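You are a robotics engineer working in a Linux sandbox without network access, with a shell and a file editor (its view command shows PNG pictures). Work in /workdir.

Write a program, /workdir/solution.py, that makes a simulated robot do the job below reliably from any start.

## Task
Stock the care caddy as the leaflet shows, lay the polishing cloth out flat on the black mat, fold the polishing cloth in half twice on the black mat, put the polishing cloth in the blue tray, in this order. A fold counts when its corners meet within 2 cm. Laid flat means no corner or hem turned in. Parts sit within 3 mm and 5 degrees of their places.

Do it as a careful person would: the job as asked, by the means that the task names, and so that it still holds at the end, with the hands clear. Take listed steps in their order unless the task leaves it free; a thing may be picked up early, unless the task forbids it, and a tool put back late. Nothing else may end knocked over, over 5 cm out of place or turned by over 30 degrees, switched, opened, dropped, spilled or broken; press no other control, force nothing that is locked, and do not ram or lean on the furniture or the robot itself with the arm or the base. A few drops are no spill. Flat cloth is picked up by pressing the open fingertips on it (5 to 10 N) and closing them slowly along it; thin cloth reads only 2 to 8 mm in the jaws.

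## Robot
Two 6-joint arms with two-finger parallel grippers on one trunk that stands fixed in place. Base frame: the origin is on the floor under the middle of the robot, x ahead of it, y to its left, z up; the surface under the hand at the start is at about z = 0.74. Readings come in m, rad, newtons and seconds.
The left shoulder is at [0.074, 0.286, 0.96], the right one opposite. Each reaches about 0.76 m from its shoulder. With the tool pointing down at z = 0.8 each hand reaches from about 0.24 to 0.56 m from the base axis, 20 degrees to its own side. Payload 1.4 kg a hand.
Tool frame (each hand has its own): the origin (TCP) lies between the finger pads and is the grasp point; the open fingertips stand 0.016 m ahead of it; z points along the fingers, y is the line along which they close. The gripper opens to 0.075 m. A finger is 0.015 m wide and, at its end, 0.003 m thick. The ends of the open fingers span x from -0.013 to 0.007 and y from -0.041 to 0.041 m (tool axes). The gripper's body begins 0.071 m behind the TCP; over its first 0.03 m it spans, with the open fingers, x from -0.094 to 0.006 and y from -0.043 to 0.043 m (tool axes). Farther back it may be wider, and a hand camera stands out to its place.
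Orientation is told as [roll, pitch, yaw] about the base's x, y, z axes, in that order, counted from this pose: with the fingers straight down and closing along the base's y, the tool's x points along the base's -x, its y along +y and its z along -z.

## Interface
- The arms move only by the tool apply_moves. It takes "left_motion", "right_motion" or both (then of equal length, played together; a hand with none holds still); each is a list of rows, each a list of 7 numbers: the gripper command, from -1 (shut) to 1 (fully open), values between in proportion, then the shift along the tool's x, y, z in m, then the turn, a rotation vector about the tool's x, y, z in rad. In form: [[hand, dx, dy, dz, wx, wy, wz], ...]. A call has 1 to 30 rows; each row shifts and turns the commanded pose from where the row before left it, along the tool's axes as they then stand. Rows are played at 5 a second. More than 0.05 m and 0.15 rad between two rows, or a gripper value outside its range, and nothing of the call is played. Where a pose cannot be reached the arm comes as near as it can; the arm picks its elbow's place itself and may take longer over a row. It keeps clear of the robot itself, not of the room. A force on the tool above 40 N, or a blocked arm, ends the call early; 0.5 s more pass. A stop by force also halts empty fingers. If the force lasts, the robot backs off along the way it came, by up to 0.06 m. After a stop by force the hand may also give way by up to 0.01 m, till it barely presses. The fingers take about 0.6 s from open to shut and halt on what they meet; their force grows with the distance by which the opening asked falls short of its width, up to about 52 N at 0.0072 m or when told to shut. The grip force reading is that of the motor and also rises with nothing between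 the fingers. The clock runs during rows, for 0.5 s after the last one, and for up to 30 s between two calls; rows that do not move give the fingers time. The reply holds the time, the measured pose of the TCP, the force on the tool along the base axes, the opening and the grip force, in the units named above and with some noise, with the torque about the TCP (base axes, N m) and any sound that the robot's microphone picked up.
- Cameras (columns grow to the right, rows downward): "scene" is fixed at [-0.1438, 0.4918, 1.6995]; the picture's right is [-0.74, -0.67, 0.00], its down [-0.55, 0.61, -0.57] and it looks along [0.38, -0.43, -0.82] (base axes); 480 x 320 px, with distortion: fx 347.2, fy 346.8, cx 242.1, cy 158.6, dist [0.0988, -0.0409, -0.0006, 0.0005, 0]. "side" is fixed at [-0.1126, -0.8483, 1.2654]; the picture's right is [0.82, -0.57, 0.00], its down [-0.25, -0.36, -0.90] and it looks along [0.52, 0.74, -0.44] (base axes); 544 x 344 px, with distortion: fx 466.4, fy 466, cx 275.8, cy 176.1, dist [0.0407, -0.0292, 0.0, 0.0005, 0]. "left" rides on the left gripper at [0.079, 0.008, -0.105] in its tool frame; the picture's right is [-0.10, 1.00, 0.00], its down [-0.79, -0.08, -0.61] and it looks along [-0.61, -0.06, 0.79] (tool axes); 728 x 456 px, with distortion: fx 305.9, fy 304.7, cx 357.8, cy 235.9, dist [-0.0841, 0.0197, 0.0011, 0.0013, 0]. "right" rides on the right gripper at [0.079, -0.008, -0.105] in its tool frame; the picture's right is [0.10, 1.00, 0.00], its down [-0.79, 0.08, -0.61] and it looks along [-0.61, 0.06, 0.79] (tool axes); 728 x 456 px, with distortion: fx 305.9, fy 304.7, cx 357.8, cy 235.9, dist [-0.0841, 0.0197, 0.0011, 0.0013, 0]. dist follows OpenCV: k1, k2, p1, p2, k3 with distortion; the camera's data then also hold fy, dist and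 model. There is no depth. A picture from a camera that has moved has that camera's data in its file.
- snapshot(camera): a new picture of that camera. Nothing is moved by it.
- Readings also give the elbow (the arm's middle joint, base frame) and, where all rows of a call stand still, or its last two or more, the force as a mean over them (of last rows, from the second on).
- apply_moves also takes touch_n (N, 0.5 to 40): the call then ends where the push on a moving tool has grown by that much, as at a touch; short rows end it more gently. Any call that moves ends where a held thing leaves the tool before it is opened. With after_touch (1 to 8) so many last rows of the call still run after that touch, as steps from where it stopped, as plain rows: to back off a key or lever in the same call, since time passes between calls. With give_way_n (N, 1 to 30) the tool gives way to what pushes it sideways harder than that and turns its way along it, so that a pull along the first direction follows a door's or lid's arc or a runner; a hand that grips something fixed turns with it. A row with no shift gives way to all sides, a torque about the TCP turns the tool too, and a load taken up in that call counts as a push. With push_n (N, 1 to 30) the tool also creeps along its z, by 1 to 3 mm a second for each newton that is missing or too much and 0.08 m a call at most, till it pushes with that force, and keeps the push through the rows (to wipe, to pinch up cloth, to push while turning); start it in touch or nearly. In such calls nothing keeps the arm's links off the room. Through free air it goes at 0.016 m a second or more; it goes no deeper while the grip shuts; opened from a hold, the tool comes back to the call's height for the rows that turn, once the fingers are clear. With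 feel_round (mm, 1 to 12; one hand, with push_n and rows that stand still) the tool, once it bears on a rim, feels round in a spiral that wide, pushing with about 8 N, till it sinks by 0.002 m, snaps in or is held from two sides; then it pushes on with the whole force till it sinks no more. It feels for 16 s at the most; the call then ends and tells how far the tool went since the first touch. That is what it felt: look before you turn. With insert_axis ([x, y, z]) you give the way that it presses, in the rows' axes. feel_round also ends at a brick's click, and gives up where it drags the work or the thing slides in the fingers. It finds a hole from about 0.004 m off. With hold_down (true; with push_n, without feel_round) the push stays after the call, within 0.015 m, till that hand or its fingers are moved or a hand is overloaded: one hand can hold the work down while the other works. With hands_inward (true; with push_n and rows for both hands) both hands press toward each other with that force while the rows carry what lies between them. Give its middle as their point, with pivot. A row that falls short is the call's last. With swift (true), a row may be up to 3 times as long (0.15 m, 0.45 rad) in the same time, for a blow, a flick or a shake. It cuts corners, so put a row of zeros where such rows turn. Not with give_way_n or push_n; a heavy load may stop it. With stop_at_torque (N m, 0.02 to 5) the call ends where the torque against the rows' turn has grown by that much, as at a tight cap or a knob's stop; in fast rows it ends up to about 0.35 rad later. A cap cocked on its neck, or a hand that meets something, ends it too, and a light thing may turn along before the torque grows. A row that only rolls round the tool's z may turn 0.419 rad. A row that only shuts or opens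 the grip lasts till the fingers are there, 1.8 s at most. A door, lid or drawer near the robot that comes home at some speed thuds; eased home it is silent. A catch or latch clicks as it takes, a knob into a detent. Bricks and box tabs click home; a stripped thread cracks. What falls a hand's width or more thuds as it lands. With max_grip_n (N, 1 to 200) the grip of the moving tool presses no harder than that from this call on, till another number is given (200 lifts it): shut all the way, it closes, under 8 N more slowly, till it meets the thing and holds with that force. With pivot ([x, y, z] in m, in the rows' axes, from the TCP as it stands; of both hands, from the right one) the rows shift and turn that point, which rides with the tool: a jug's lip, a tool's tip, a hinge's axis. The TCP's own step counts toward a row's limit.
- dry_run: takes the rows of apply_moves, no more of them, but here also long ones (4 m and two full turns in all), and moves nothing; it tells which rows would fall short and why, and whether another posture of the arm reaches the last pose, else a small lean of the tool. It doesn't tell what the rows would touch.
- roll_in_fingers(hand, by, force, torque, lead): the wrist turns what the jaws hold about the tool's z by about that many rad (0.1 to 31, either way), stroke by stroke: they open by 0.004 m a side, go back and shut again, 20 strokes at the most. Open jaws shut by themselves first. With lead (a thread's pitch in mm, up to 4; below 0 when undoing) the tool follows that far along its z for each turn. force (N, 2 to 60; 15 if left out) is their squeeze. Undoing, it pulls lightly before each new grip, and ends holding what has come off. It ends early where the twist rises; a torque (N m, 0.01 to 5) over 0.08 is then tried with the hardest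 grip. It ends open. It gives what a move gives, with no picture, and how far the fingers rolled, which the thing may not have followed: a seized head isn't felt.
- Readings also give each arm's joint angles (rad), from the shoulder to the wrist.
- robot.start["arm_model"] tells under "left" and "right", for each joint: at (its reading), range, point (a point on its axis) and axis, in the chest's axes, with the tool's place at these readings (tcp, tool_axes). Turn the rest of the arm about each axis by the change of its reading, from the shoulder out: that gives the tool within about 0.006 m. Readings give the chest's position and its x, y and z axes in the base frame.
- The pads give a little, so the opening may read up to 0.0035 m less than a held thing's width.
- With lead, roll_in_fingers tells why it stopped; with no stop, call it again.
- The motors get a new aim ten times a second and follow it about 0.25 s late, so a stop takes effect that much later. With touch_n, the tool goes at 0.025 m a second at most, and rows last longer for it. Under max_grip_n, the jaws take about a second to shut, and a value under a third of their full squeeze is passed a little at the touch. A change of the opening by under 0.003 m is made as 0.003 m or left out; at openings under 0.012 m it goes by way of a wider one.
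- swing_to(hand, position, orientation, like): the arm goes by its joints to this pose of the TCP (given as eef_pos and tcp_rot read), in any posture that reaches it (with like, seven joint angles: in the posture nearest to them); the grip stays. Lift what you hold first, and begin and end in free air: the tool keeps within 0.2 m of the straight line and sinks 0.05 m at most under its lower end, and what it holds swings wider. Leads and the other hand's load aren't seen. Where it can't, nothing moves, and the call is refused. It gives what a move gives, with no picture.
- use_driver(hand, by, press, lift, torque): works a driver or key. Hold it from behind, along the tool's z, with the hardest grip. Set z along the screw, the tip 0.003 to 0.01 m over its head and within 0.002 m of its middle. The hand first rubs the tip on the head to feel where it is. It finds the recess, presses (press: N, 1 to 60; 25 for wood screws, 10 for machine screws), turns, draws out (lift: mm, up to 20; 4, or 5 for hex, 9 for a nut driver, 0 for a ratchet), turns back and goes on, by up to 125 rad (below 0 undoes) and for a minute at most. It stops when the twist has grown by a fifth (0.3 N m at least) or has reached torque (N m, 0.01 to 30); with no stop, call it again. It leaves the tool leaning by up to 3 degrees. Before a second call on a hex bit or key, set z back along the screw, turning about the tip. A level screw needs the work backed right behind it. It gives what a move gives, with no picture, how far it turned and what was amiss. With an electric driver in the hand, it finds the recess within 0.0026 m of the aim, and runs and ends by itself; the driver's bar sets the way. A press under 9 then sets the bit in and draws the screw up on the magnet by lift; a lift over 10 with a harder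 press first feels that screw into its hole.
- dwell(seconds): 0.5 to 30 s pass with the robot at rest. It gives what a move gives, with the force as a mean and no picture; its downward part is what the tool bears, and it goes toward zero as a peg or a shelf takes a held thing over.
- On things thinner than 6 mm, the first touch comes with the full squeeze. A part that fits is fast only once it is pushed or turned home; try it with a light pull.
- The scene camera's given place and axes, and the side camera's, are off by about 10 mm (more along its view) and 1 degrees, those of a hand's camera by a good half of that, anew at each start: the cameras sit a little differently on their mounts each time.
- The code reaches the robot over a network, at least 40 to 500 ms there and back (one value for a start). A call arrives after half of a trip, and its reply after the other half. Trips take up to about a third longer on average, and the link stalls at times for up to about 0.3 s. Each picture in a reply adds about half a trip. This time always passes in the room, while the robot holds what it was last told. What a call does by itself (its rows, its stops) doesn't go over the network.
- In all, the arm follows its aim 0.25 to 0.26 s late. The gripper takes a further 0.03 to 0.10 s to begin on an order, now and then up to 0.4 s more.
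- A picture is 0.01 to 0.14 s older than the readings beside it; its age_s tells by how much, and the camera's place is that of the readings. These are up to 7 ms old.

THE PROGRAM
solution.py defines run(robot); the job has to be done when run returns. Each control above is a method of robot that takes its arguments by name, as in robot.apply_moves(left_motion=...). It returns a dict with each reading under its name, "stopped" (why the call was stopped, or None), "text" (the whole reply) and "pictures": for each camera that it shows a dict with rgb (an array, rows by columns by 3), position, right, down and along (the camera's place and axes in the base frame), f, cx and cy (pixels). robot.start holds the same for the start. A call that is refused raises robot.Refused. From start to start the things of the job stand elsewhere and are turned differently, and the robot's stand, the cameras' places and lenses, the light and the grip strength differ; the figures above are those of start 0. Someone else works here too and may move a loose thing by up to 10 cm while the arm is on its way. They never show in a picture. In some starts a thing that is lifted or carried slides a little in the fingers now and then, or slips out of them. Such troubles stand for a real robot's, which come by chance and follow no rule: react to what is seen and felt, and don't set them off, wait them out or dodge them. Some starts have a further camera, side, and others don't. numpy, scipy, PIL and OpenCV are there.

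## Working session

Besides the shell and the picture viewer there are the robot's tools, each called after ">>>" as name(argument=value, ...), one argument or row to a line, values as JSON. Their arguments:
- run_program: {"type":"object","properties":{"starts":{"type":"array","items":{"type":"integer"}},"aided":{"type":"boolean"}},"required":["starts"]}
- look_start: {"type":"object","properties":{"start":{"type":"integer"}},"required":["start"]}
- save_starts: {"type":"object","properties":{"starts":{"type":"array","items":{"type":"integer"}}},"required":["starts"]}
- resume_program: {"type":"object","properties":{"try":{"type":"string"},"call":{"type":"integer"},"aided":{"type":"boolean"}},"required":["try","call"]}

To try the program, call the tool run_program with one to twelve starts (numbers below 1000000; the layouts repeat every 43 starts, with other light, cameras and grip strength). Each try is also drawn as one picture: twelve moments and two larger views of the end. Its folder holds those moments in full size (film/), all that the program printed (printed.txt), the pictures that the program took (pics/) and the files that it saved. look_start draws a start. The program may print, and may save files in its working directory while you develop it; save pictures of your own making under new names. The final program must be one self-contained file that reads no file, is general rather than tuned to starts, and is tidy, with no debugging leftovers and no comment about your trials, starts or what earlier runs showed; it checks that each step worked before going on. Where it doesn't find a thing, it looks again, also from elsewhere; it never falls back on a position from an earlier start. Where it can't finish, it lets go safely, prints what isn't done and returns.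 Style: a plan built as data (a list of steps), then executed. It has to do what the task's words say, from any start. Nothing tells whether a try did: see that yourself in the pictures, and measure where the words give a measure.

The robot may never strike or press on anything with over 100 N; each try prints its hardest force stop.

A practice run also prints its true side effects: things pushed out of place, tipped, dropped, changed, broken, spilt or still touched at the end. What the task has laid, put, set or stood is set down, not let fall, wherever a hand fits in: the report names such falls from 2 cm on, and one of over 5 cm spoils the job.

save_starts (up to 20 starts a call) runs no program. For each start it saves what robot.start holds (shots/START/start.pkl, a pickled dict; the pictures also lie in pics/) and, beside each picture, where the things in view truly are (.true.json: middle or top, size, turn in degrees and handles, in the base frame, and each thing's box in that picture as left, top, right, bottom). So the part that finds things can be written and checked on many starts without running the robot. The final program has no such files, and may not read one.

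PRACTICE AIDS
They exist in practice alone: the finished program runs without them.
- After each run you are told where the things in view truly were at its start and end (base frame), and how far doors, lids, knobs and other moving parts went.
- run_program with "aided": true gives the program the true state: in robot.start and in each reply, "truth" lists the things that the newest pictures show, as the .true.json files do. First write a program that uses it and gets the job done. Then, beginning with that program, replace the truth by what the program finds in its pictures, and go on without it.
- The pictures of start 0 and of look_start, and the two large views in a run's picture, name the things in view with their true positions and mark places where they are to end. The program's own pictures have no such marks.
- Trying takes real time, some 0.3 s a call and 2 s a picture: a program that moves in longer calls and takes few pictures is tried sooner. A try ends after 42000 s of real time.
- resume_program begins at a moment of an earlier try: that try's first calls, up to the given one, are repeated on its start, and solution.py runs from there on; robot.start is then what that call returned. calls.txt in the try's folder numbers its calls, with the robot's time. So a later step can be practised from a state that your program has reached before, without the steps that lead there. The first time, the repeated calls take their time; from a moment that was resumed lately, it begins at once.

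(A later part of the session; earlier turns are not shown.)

View /workdir/view/a.png

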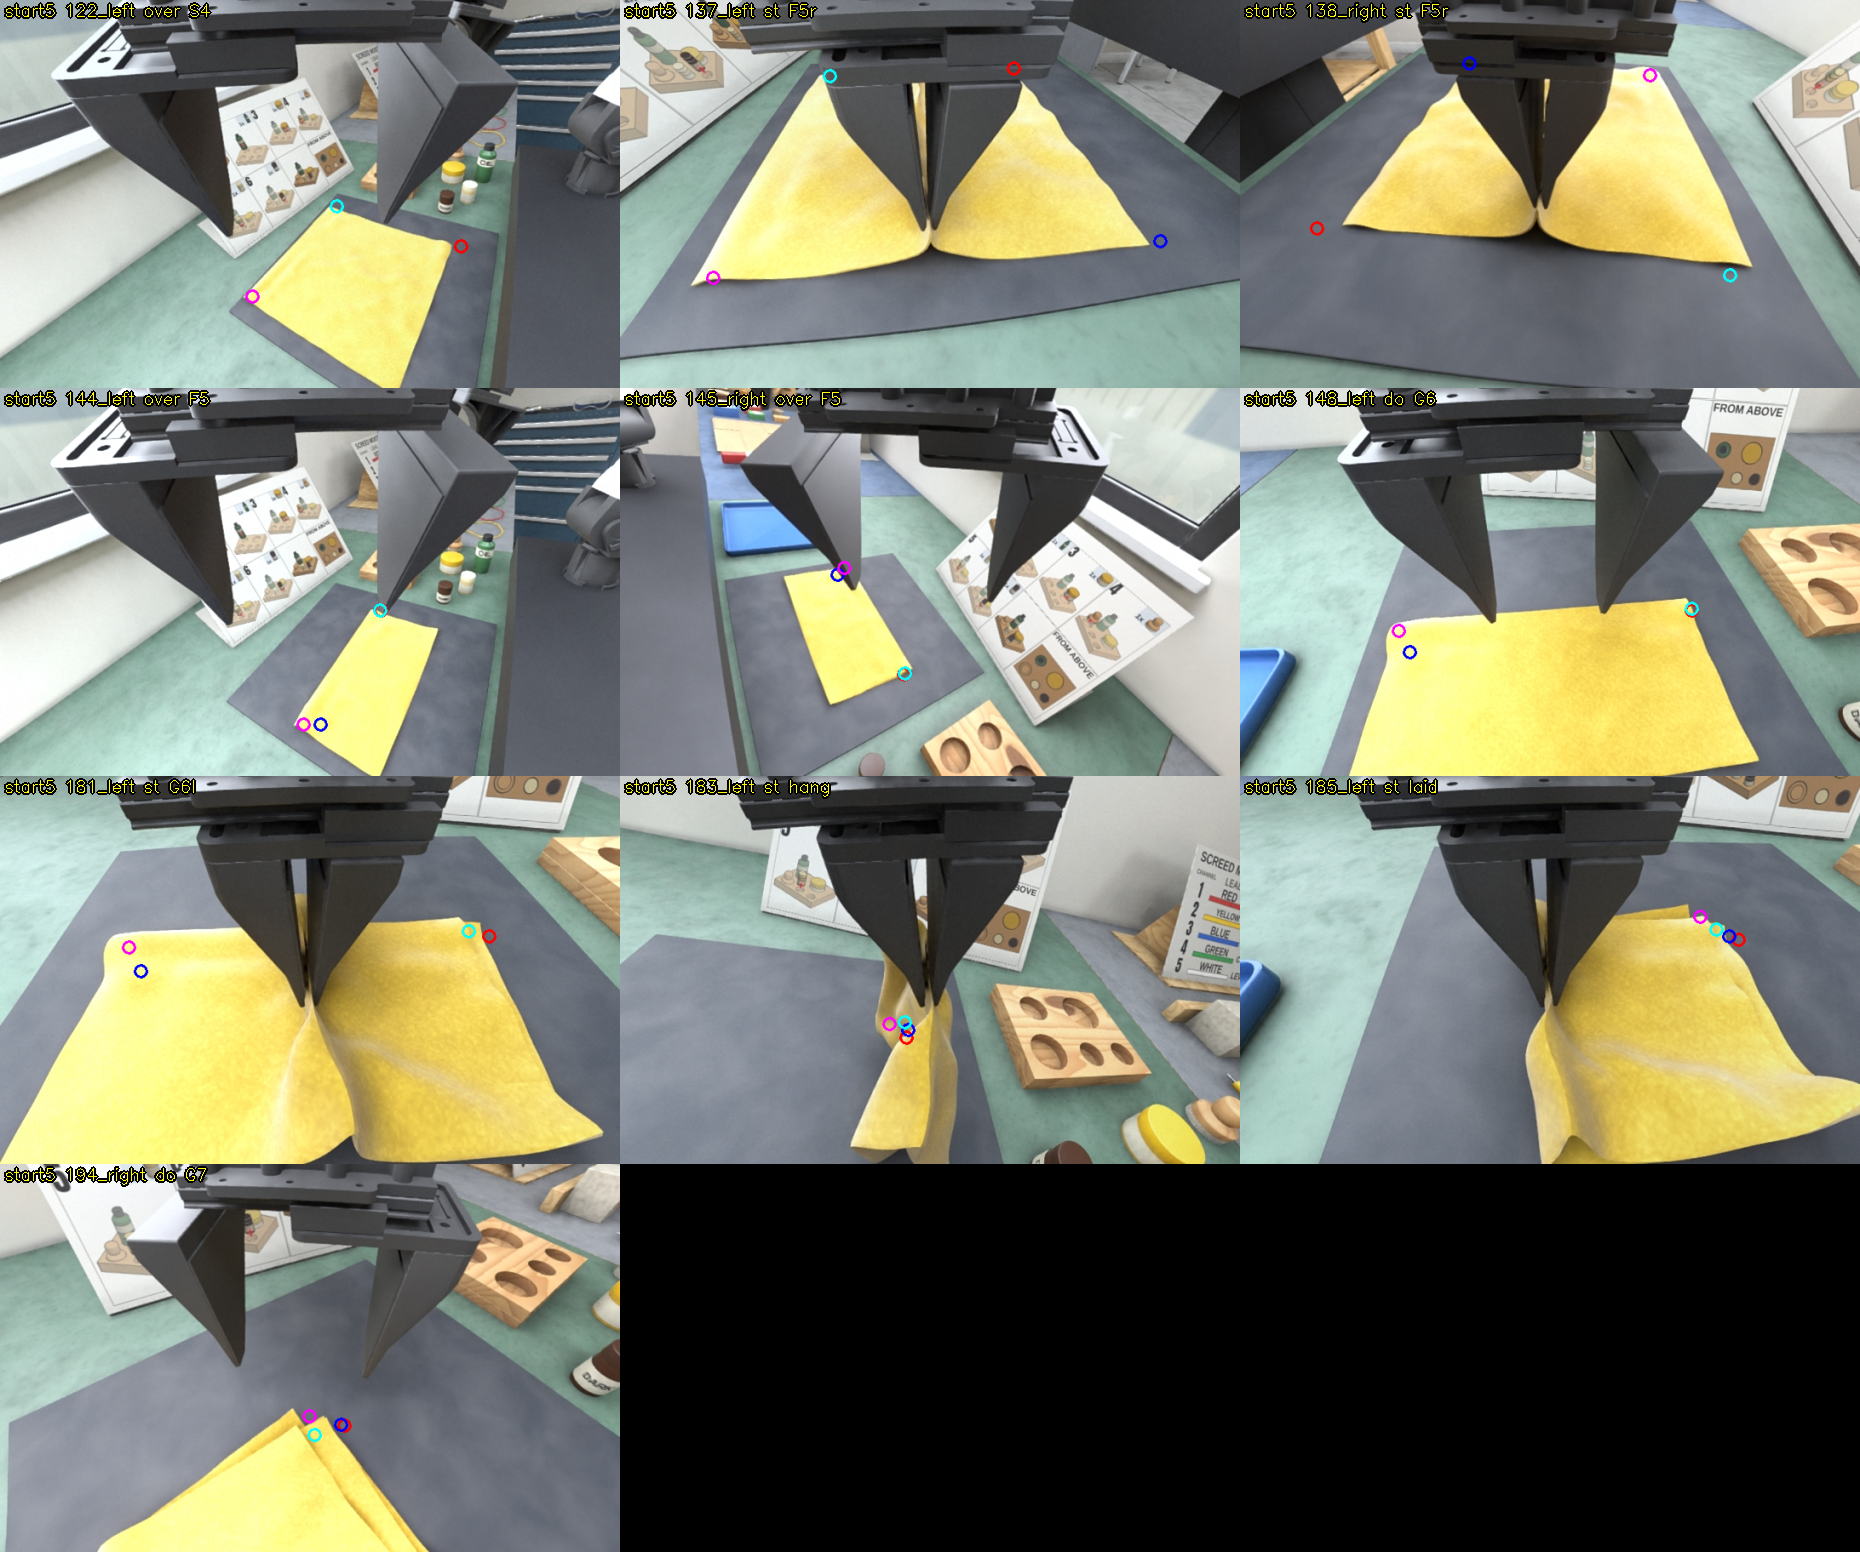

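```bash
cd /workdir && sed -n 9,50p dev/x_fold1.py | cut -c1-260; for r in 013 014 015 016; do echo == $r; grep -v note runs/${r}_*/log.txt | cut -d']' -f2- | sed 's/, /,/g' | cut -c1-260 | tail -6; done
```

```text
def arc(a, b, height):
    return [(at_height(a + s*(b-a), b[2] + up*height), s) for s, up in ((0.1, 0.3), (0.3, 0.8), (0.5, 1.0), (0.7, 0.8), (0.88, 0.4), (0.98, 0.12), (1.0, 0.0))]
def rel(c, t):
    k = corners()
    for s in SIDES:
        d = k - c.tips(s); i = np.argsort(np.linalg.norm(d, axis=1))[:2]
        say('  ', t, s, 'w', c.hands[s].width, 'corner-tips', i, (d[i]*1000).round(0).tolist())
def meet(t):
    k = corners(); D = np.linalg.norm(k[:, None, :2]-k[None, :, :2], axis=2)
    say('MEET', t, {f'{i}{j}': int(D[i, j]*1000) for i in range(4) for j in range(i) if D[i, j] < 0.09}, TR()['lies_open'], {a: b for a, b in TR().items() if a not in ('own_corners', 'box', 'name')})
def fold1(c, h, near, kind, way):
    order = near[np.argsort(way*near[:, 0])]; src, dst = order[:2], order[2:]
    src, dst = [dict(zip(SIDES, p[np.argsort(-p[:, 1])])) for p in (src, dst)]
    L = np.mean([apart(src[s], dst[s]) for s in SIDES]); tracks = {}; inw = {}
    du, de, ridge = dict(A=(0.018, 0.018, 'b'), D=(0.018, 0.018, 'b'), E1=(0.005, 0.027, 'u'), E2=(0.005, 0.048, 'u'), E3=(0.004, 0.012, 'u'), B=(0.025, 0.008, 'e'), B2=(0.010, 0.012, 'e'))[kind]
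    for s, o in zip(SIDES, SIDES[::-1]):
        u = unit(dst[s]-src[s]); e = unit(src[o]-src[s]); rd = heading(dict(b=u+e, u=u, e=e)[ridge])
        g = Grasp(at_height(src[s] + du*u + de*e, MAT_Z), unit(u+e), src[s]); inw[s] = unit(e-u) if kind == 'A' else e if ridge == 'u' else np.zeros(3)
        end = at_height(dst[s] - (du if kind == 'A' else 0.004)*u + de*unit(dst[o]-dst[s]), MAT_Z+0.005)
        turn = wrap(heading(inw[s]) - heading(g.inward)) if kind == 'A' else 0
        tracks[s] = [h.track(s, g, (cost + 2*abs(wrap(yaw-rd, math.pi)), yaw, lean), arc(g.point, end, 0.42*L), turn) for cost, yaw, lean in h.options(s, g, rd)]
    best = h.best_pair(tracks); say('fold1', kind, [(round(t.cost, 2), round(math.degrees(t.yaw))) for t in best])
    if not h.take(best): return
    rel(c, 'pinched'); tag('x pinched'); [c.look(s) for s in SIDES]; rel(c, 'pinched')
    c.move({t.side: t.poses[1:4] for t in best}, speed=0.13); tag('x top'); [c.look(s) for s in SIDES]; rel(c, 'top')
    c.move({t.side: t.poses[4:] for t in best}, speed=0.13); tag('x held'); [c.look(s) for s in SIDES]; rel(c, 'held'); meet('held')
    h.let_go(inw); tag('x free'); [c.look(s) for s in SIDES]; meet('free')
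def run(robot):
    robot = Spy(robot); c, d, words = resume(robot); true_room(c); h = ClothHands(c)
    n = int(os.path.basename(os.getcwd())[:3]) - int(words[0]); kind = words[1:][n]; say('variant', kind)
    try:
        f = h.footprint([c.look(s) for s in SIDES], h.middle, 0.3)
        fold1(c, h, square(f)[4], kind, 1 if c.mat.place[0] < 0.42 else -1); f = h.overview(); square(f); meet('end')
    except Exception: say(traceback.format_exc())
== 013
 MEET held {'21': 39,'30': 5} 0.37 {'centre': [0.343,-0.065,0.75],'corners': [[0.375,-0.207,0.759],[0.412,0.076,0.747],[0.298,0.066,0.754],[0.293,-0.195,0.754]],'top_z': 0.772,'lies_open': 0.37}
 let_go -> None L [0.317 0.079 0.812] 0.0446 R [ 0.302 -0.203  0.814] 0.0451 K [[0.294,-0.201,0.754],[0.309,0.057,0.747],[0.327,0.086,0.75],[0.274,-0.187,0.745]] 0.38
 MEET free {'21': 34,'30': 24} 0.38 {'centre': [0.334,-0.063,0.75],'corners': [[0.358,-0.207,0.759],[0.411,0.073,0.745],[0.29,0.071,0.759],[0.282,-0.197,0.754]],'top_z': 0.774,'lies_open': 0.38}
 OVER area 0.0306 L [0.375 0.063 0.989] 0.0745 R [ 0.373 -0.211  0.992] 0.075 K [[0.294,-0.201,0.754],[0.309,0.057,0.747],[0.327,0.086,0.75],[0.274,-0.187,0.745]] 0.38
    box 0.293 0.126 fill 0.826 [0.01  0.038 0.008 0.005]
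 MEET end {'21': 34,'30': 24} 0.38 {'centre': [0.334,-0.063,0.75],'corners': [[0.358,-0.207,0.759],[0.411,0.073,0.745],[0.29,0.071,0.759],[0.282,-0.197,0.754]],'top_z': 0.774,'lies_open': 0.38}
== 014
 MEET held {'21': 31,'30': 33} 0.46 {'centre': [0.335,-0.08,0.748],'corners': [[0.393,-0.225,0.753],[0.407,0.062,0.756],[0.299,0.063,0.75],[0.269,-0.202,0.756]],'top_z': 0.769,'lies_open': 0.46}
 let_go -> None L [0.305 0.075 0.814] 0.0451 R [ 0.285 -0.217  0.811] 0.0453 K [[0.26,-0.203,0.764],[0.32,0.056,0.759],[0.298,0.072,0.748],[0.282,-0.215,0.745]] 0.48
 MEET free {'21': 27,'30': 25} 0.48 {'centre': [0.33,-0.076,0.747],'corners': [[0.39,-0.223,0.751],[0.406,0.064,0.754],[0.279,0.064,0.753],[0.248,-0.207,0.741]],'top_z': 0.764,'lies_open': 0.48}
 OVER area 0.0386 L [0.375 0.061 0.992] 0.075 R [ 0.375 -0.21   0.992] 0.075 K [[0.26,-0.203,0.764],[0.32,0.056,0.759],[0.298,0.072,0.748],[0.282,-0.215,0.745]] 0.48
    box 0.293 0.142 fill 0.925 [0.01  0.003 0.007 0.011]
 MEET end {'21': 27,'30': 25} 0.48 {'centre': [0.33,-0.076,0.747],'corners': [[0.39,-0.223,0.751],[0.406,0.064,0.754],[0.279,0.064,0.753],[0.248,-0.207,0.741]],'top_z': 0.764,'lies_open': 0.48}
== 015
 MEET held {'21': 69,'30': 43} 0.44 {'centre': [0.33,-0.069,0.749],'corners': [[0.382,-0.216,0.745],[0.404,0.069,0.745],[0.305,0.074,0.749],[0.286,-0.203,0.749]],'top_z': 0.775,'lies_open': 0.44}
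 let_go -> None L [0.304 0.057 0.812] 0.0453 R [ 0.287 -0.197  0.811] 0.0453 K [[0.284,-0.212,0.761],[0.302,0.008,0.748],[0.302,0.075,0.749],[0.282,-0.208,0.745]] 0.46
 MEET free {'21': 67,'30': 4} 0.46 {'centre': [0.326,-0.071,0.748],'corners': [[0.379,-0.216,0.745],[0.402,0.07,0.745],[0.298,0.074,0.752],[0.252,-0.208,0.741]],'top_z': 0.766,'lies_open': 0.46}
 OVER area 0.0376 L [0.376 0.064 0.99 ] 0.075 R [ 0.375 -0.211  0.991] 0.075 K [[0.284,-0.212,0.761],[0.302,0.008,0.748],[0.302,0.075,0.749],[0.282,-0.208,0.745]] 0.46
    box 0.305 0.130 fill 0.946 [0.009 0.013 0.003 0.021]
 MEET end {'21': 67,'30': 4} 0.46 {'centre': [0.326,-0.071,0.748],'corners': [[0.379,-0.216,0.745],[0.402,0.07,0.745],[0.298,0.074,0.752],[0.252,-0.208,0.741]],'top_z': 0.765,'lies_open': 0.46}
== 016
 MEET held {'21': 22,'30': 20} 0.46 {'centre': [0.338,-0.072,0.748],'corners': [[0.393,-0.222,0.745],[0.411,0.067,0.759],[0.296,0.068,0.75],[0.267,-0.197,0.76]],'top_z': 0.776,'lies_open': 0.46}
 let_go -> None L [0.304 0.094 0.812] 0.0451 R [ 0.286 -0.236  0.811] 0.0453 K [[0.271,-0.206,0.77],[0.309,0.071,0.757],[0.291,0.069,0.747],[0.273,-0.21,0.745]] 0.47
 MEET free {'21': 18,'30': 4} 0.47 {'centre': [0.331,-0.073,0.747],'corners': [[0.385,-0.223,0.745],[0.406,0.065,0.745],[0.281,0.076,0.754],[0.251,-0.199,0.752]],'top_z': 0.77,'lies_open': 0.47}
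 OVER area 0.0386 L [0.376 0.066 0.992] 0.075 R [ 0.375 -0.212  0.991] 0.075 K [[0.271,-0.206,0.77],[0.309,0.071,0.757],[0.291,0.069,0.747],[0.273,-0.21,0.745]] 0.47
    box 0.311 0.137 fill 0.904 [0.012 0.015 0.01  0.003]
 MEET end {'21': 18,'30': 4} 0.47 {'centre': [0.331,-0.073,0.747],'corners': [[0.385,-0.223,0.745],[0.406,0.065,0.745],[0.281,0.076,0.754],[0.251,-0.199,0.752]],'top_z': 0.77,'lies_open': 0.47}
```

```bash
cd /workdir && cat dev/lib.py | sed -n '/def cell_at/,/^def /p' | head -30; sed -n '/^def tool_axes/,/^def /p;/^def with_tips_at/,/^def /p' src/a_base.py | head -30; sed -n '/^def arm_balls/,/^def /p' src/e_room.py | cut -c1-220; sed -n '/^def tilted/,/^def duo2/p' dev/x_s.py; grep -n "STATE F" runs/118_*/log.txt | cut -c1-42,110-200
```

```text
def cell_at(n,mat=None):
    c=Cell(Still(n)); m=truth(n)['black mat']['top'] if mat is None else mat; c.mat=Mat([m[0],m[1],0]); return c
def virtual(c,side,pose,width,otherpose=None):
def tool_axes(yaw, lean=0.0):
    """Fingers down, turned by yaw, their tips leaning ahead by lean."""
    return rot(np.multiply.outer(yaw, UP)) @ rot(np.multiply.outer(lean, [0, -1, 0])) @ FINGERS_DOWN


def tips_of(pose):
def with_tips_at(point, axes):
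    return frame(axes, point - axes @ FINGERTIPS)


def blend(a, b, share):
def arm_balls(arm, q, width):
    """Middles and radii of balls that cover a hand and its forearm, at one set of joint angles or several."""
    fingers = [FINGER_BALLS * [1, sign, 1, 1] + [0, sign * width / 2, 0, 0] for sign in (-1, 1)]
    balls = np.vstack(fingers + [HAND_BALLS])
    tool, points, _ = arm.chain(q)
    elbow, wrist = points[..., 2:3, :], points[..., 3:4, :]
    forearm = elbow + np.linspace(0, 1, 5)[:, None] * (wrist - elbow)
    return np.concatenate([apply(tool, balls[:, :3]), forearm], -2), np.r_[balls[:, 3], 0.06, 0.042, 0.042, 0.042, 0.04]


def between(first, second):
def tilted(h, side, point, yaw, width, most=62, level_only=False):
    """poses with the tips at a point, tilted from fingers-down at this yaw, least tilt first"""
    g = np.array([(t, d) for t in range(0, most, 5) for d in ((0, 180) if level_only else range(0, 360, 20)) if t or not d], float); r = np.radians(g)
    poses = with_tips_at(point, rot(r[:, :1]*level(yaw + r[:, 1] - math.pi/2)) @ tool_axes(yaw))
    ok = h.cell.room_at(side, poses, width) > 0.003
    return g[ok], poses[ok]
def duo2(h, points, yaws, widths, weights=(1, 1), level_only=(False, False), margin=0.008):
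runs/118_start0/log.txt:28:[258 t357.1 r191 dent 2 yaw -3 box [147,297] mat 1 MEET {21:14,30:9} z [2,1,7,11]
runs/118_start10/log.txt:23:[176 t263.6 r1970 dent 1 yaw 2 box [147,298] mat 1 MEET {21:22,30:6} z [7,1,10,13]
runs/118_start12/log.txt:35:[296 t532.9 r3.942 dent 6 yaw 0 box [149,304] mat 1 MEET {21:30,30:8} z [1,13,18,6]
runs/118_start14/log.txt:17:[142 t197.5 r166 dent 2 yaw 1 box [148,295] mat 1 MEET {10:9,32:8} z [10,1,4,8]
runs/118_start14/log.txt:40:[300 t376.9 r1969 dent 3 yaw 1 box [147,298] mat 1 MEET {10:15,32:10} z [22,10,1,11]
runs/118_start16/log.txt:21:[159 t225.1 r1957 dent 3 yaw 2 box [146,294] mat 1 MEET {21:7,30:13} z [1,7,1,1]
runs/118_start3/log.txt:22:[207 t379.9 r238 dent 12 yaw -7 box [143,311] mat 0 MEET {10:21,32:59} z [17,2,1,9]
runs/118_start4/log.txt:39:[258 t344.5 r1776 dent 3 yaw -2 box [148,294] mat 1 MEET {21:4,30:5} z [9,1,1,7]
runs/118_start5/log.txt:16:[145 t267.9 r146 dent 1 yaw 0 box [146,295] mat 1 MEET {21:25,30:2} z [5,1,3,6]
runs/118_start6/log.txt:26:[204 t289.9 r1508 dent 5 yaw -3 box [161,303] mat 1 MEET {21:54,30:24} z [14,17,1,3]
runs/118_start8/log.txt:19:[167 t211.3 r128 dent 5 yaw -3 box [144,296] mat 1 MEET {10:24,32:7} z [1,1,3,10]
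runs/118_start9/log.txt:25:[216 t379.1 r2053 dent 6 yaw 3 box [146,309] mat 1 MEET {10:22,32:15} z [7,2,1,3]
```

```bash
cd /workdir; ls; ls dev src; wc -l src/*; cat dev/mk.sh; cat dev/resume.txt
```

```text
__pycache__
bak_src_052
bak_src_054
bak_src_055
bak_src_063
bak_src_103
bak_src_117
dev
pics
py
runs
shots
solution.py
src
src_old
start0
view
dev:
balls.npy
cal.pkl
cs.sh
fake.py
hooks.py
lg.sh
lib.py
ls.sh
mk.sh
ov.py
probe_data.pkl
reach.py
resume.txt
seq.py
sheet.py
st.py
summ.py
summ2.py
sv.py
t.py
t_blunt.py
t_cal.py
t_cal2.py
t_data.py
t_drift.py
t_dry.py
t_f.py
t_fix.py
t_free.py
t_holes.py
t_mount.py
t_over.py
t_part.py
t_plan.py
t_probe.py
t_probe2.py
t_probe3.py
t_probe4.py
t_seat.py
t_shape.py
t_sim.py
t_sur.py
t_tips.py
t_tumble.py
t_turn.py
t_two.py
t_two2.py
t_two3.py
t_two4.py
t_two5.py
t_v.py
tips.pkl
vv.py
x_c.py
x_calib.py
x_cloth1.py
x_cloth2.py
x_cloth3.py
x_cloth4.py
x_cloth5.py
x_common.py
x_dev.py
x_dry.py
x_e.py
x_f.py
x_fold1.py
x_fold2.py
x_fold3.py
x_fric.py
x_g.py
x_h.py
x_iron.py
x_lib.py
x_probe.py
x_run.py
x_s.py
x_sim.py
x_smoke.py
x_stock.py
x_t.py
x_two.py
x_v.py
xs.py

src:
a_base.py
b_motion.py
c_view.py
d_landmarks.py
e_calibration.py
e_room.py
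f_cell.py
g_cloth_sight.py
h_cloth_hands.py
i_part_sight.py
j_stocking.py
k_spreading.py
l_folding.py
m_plan.py
   170 src/a_base.py
   187 src/b_motion.py
   202 src/c_view.py
   213 src/d_landmarks.py
   106 src/e_calibration.py
    87 src/e_room.py
   242 src/f_cell.py
   143 src/g_cloth_sight.py
   251 src/h_cloth_hands.py
   153 src/i_part_sight.py
   425 src/j_stocking.py
   272 src/k_spreading.py
   182 src/l_folding.py
    73 src/m_plan.py
  2706 total
#!/bin/bash
cd /workdir; cat src/*.py "$@" > solution.py; python3 -m py_compile solution.py && wc -l solution.py; date
067 055_start10 83 look();f1(h,45,6,-6,False,LEVEL=0);look('F')
068 055_start10 83 look();f1(h,33,6,-6)
069 055_start10 83 look();f1(h,53,6,-6)
070 055_start10 83 look();f1(h,68,6,-6)
071 055_start10 102 look('F');f2(h);look('G')
072 055_start10 102 look('F');f2(h,s1=40,pre=False,W2=60,F2=7);look('G')
073 055_start9 158 look('F');f2(h);look('G')
074 055_start31 168 look('F');f2(h);look('G')
075 055_start10 102 look('F');f3(h)
076 055_start9 158 look('F');f3(h)
077 055_start31 168 look('F');f3(h)
078 055_start10 102 look('F');f4(h)
079 055_start31 168 look('F');f4(h,drag=45)
080 055_start10 102 look('F');f5(h)
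081 055_start31 168 look('F');f5(h,drag=40,e=7)
082 055_start10 102 look('F');f5(h,stops=(112,76))
083 055_start10 102 look('F');f6(h);look('G')
084 055_start31 168 look('F');f6(h,drag=30,e=7);look('G')
085 055_start9 158 look('F');f6(h);look('G')
086 055_start10 102 look('F');f7(h,ROLL(100));look('G')
087 055_start31 168 look('F');f7(h,ROLL(100));look('G')
088 055_start31 168 look('F');f8(h);look('G')
089 055_start9 158 look('F');f8(h);look('G')
090 055_start31 168 look('F');f8(h);look('G')
091 055_start9 158 look('F');f8(h);look('G')
092 055_start31 168 look('F');f9(h,e=3);look('G')
093 055_start9 158 look('F');f9(h,e=4);look('G')
094 055_start9 158 look('F');f10(h,e=4);look('G')
095 055_start10 102 look('F');f10(h,e=4);look('G')
096 055_start31 168 look('F');e1(h,[(0,10,60,12),(-85,18,60,12),(85,7,45,2)]);look('F')
097 055_start10 102 look('F');e1(h,[(0,18,50,10),(-85,7,60,2),(85,7,45,14)]);look('F')
098 055_start31 168 look('F');f11(h,e=4);look('G')
099 055_start9 158 look('F');f11(h,e=4);look('G')
100 055_start10 102 look('F');f11(h,e=4,W1=36);look('G')
101 055_start31 168 look('F');e2(h,[(0,10,55,14,25),(-85,10,55,14,25),(85,15,55,14,25)]);look('F')
102 055_start10 102 look('F');e2(h,[(0,10,55,16,-25),(-85,10,55,16,-25),(85,10,55,16,25)]);look('F')
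103 055_start9 158 look('F');e2(h,[(0,10,55,18,25),(-85,10,55,18,-25),(85,10,55,18,0)]);look('F')
104 055_start31 148 look();upto(10);plan[9].__dict__.update(tries=1,fall_back=None);plan[8].__dict__.update(fall_back=None);8
105 104_start31 171 look('G');h.fold_again();look('G')
106 055_start9 141 look();upto(10);plan[9].__dict__.update(tries=1,fall_back=None);plan[8].__dict__.update(fall_back=None);8
107 055_start10 83 look();upto(10);plan[9].__dict__.update(tries=1,fall_back=None);plan[8].__dict__.update(fall_back=None);8
108 055_start10 83 look();g1(h,55,(0.41,-0.075));look('F');g2(h);look('G')
109 055_start9 141 look();g1(h,55,(0.39,-0.075));look('F');g2(h);look('G')
110 107_start10 106 look('F');s1(h);look('G')
111 107_start10 106 look('F');s1(h,1);look('G')
112 104_start31 171 look('F');s1(h,-1,yn=45);look('G')
113 107_start10 106 look('F');s2(h,1);look('G')
114 104_start31 171 look('F');s2(h,-1);look('G')
115 107_start10 106 look('F');s3(h,1,lays=(P1,P2,P3));look('G')
116 104_start31 171 look('F');s3(h,-1,lays=(P1,P2,P3));look('G')
117 104_start31 171 look('F');iron(h);look('F');s3(h,-1,lays=(P2,));look('G')
118 cloth
```

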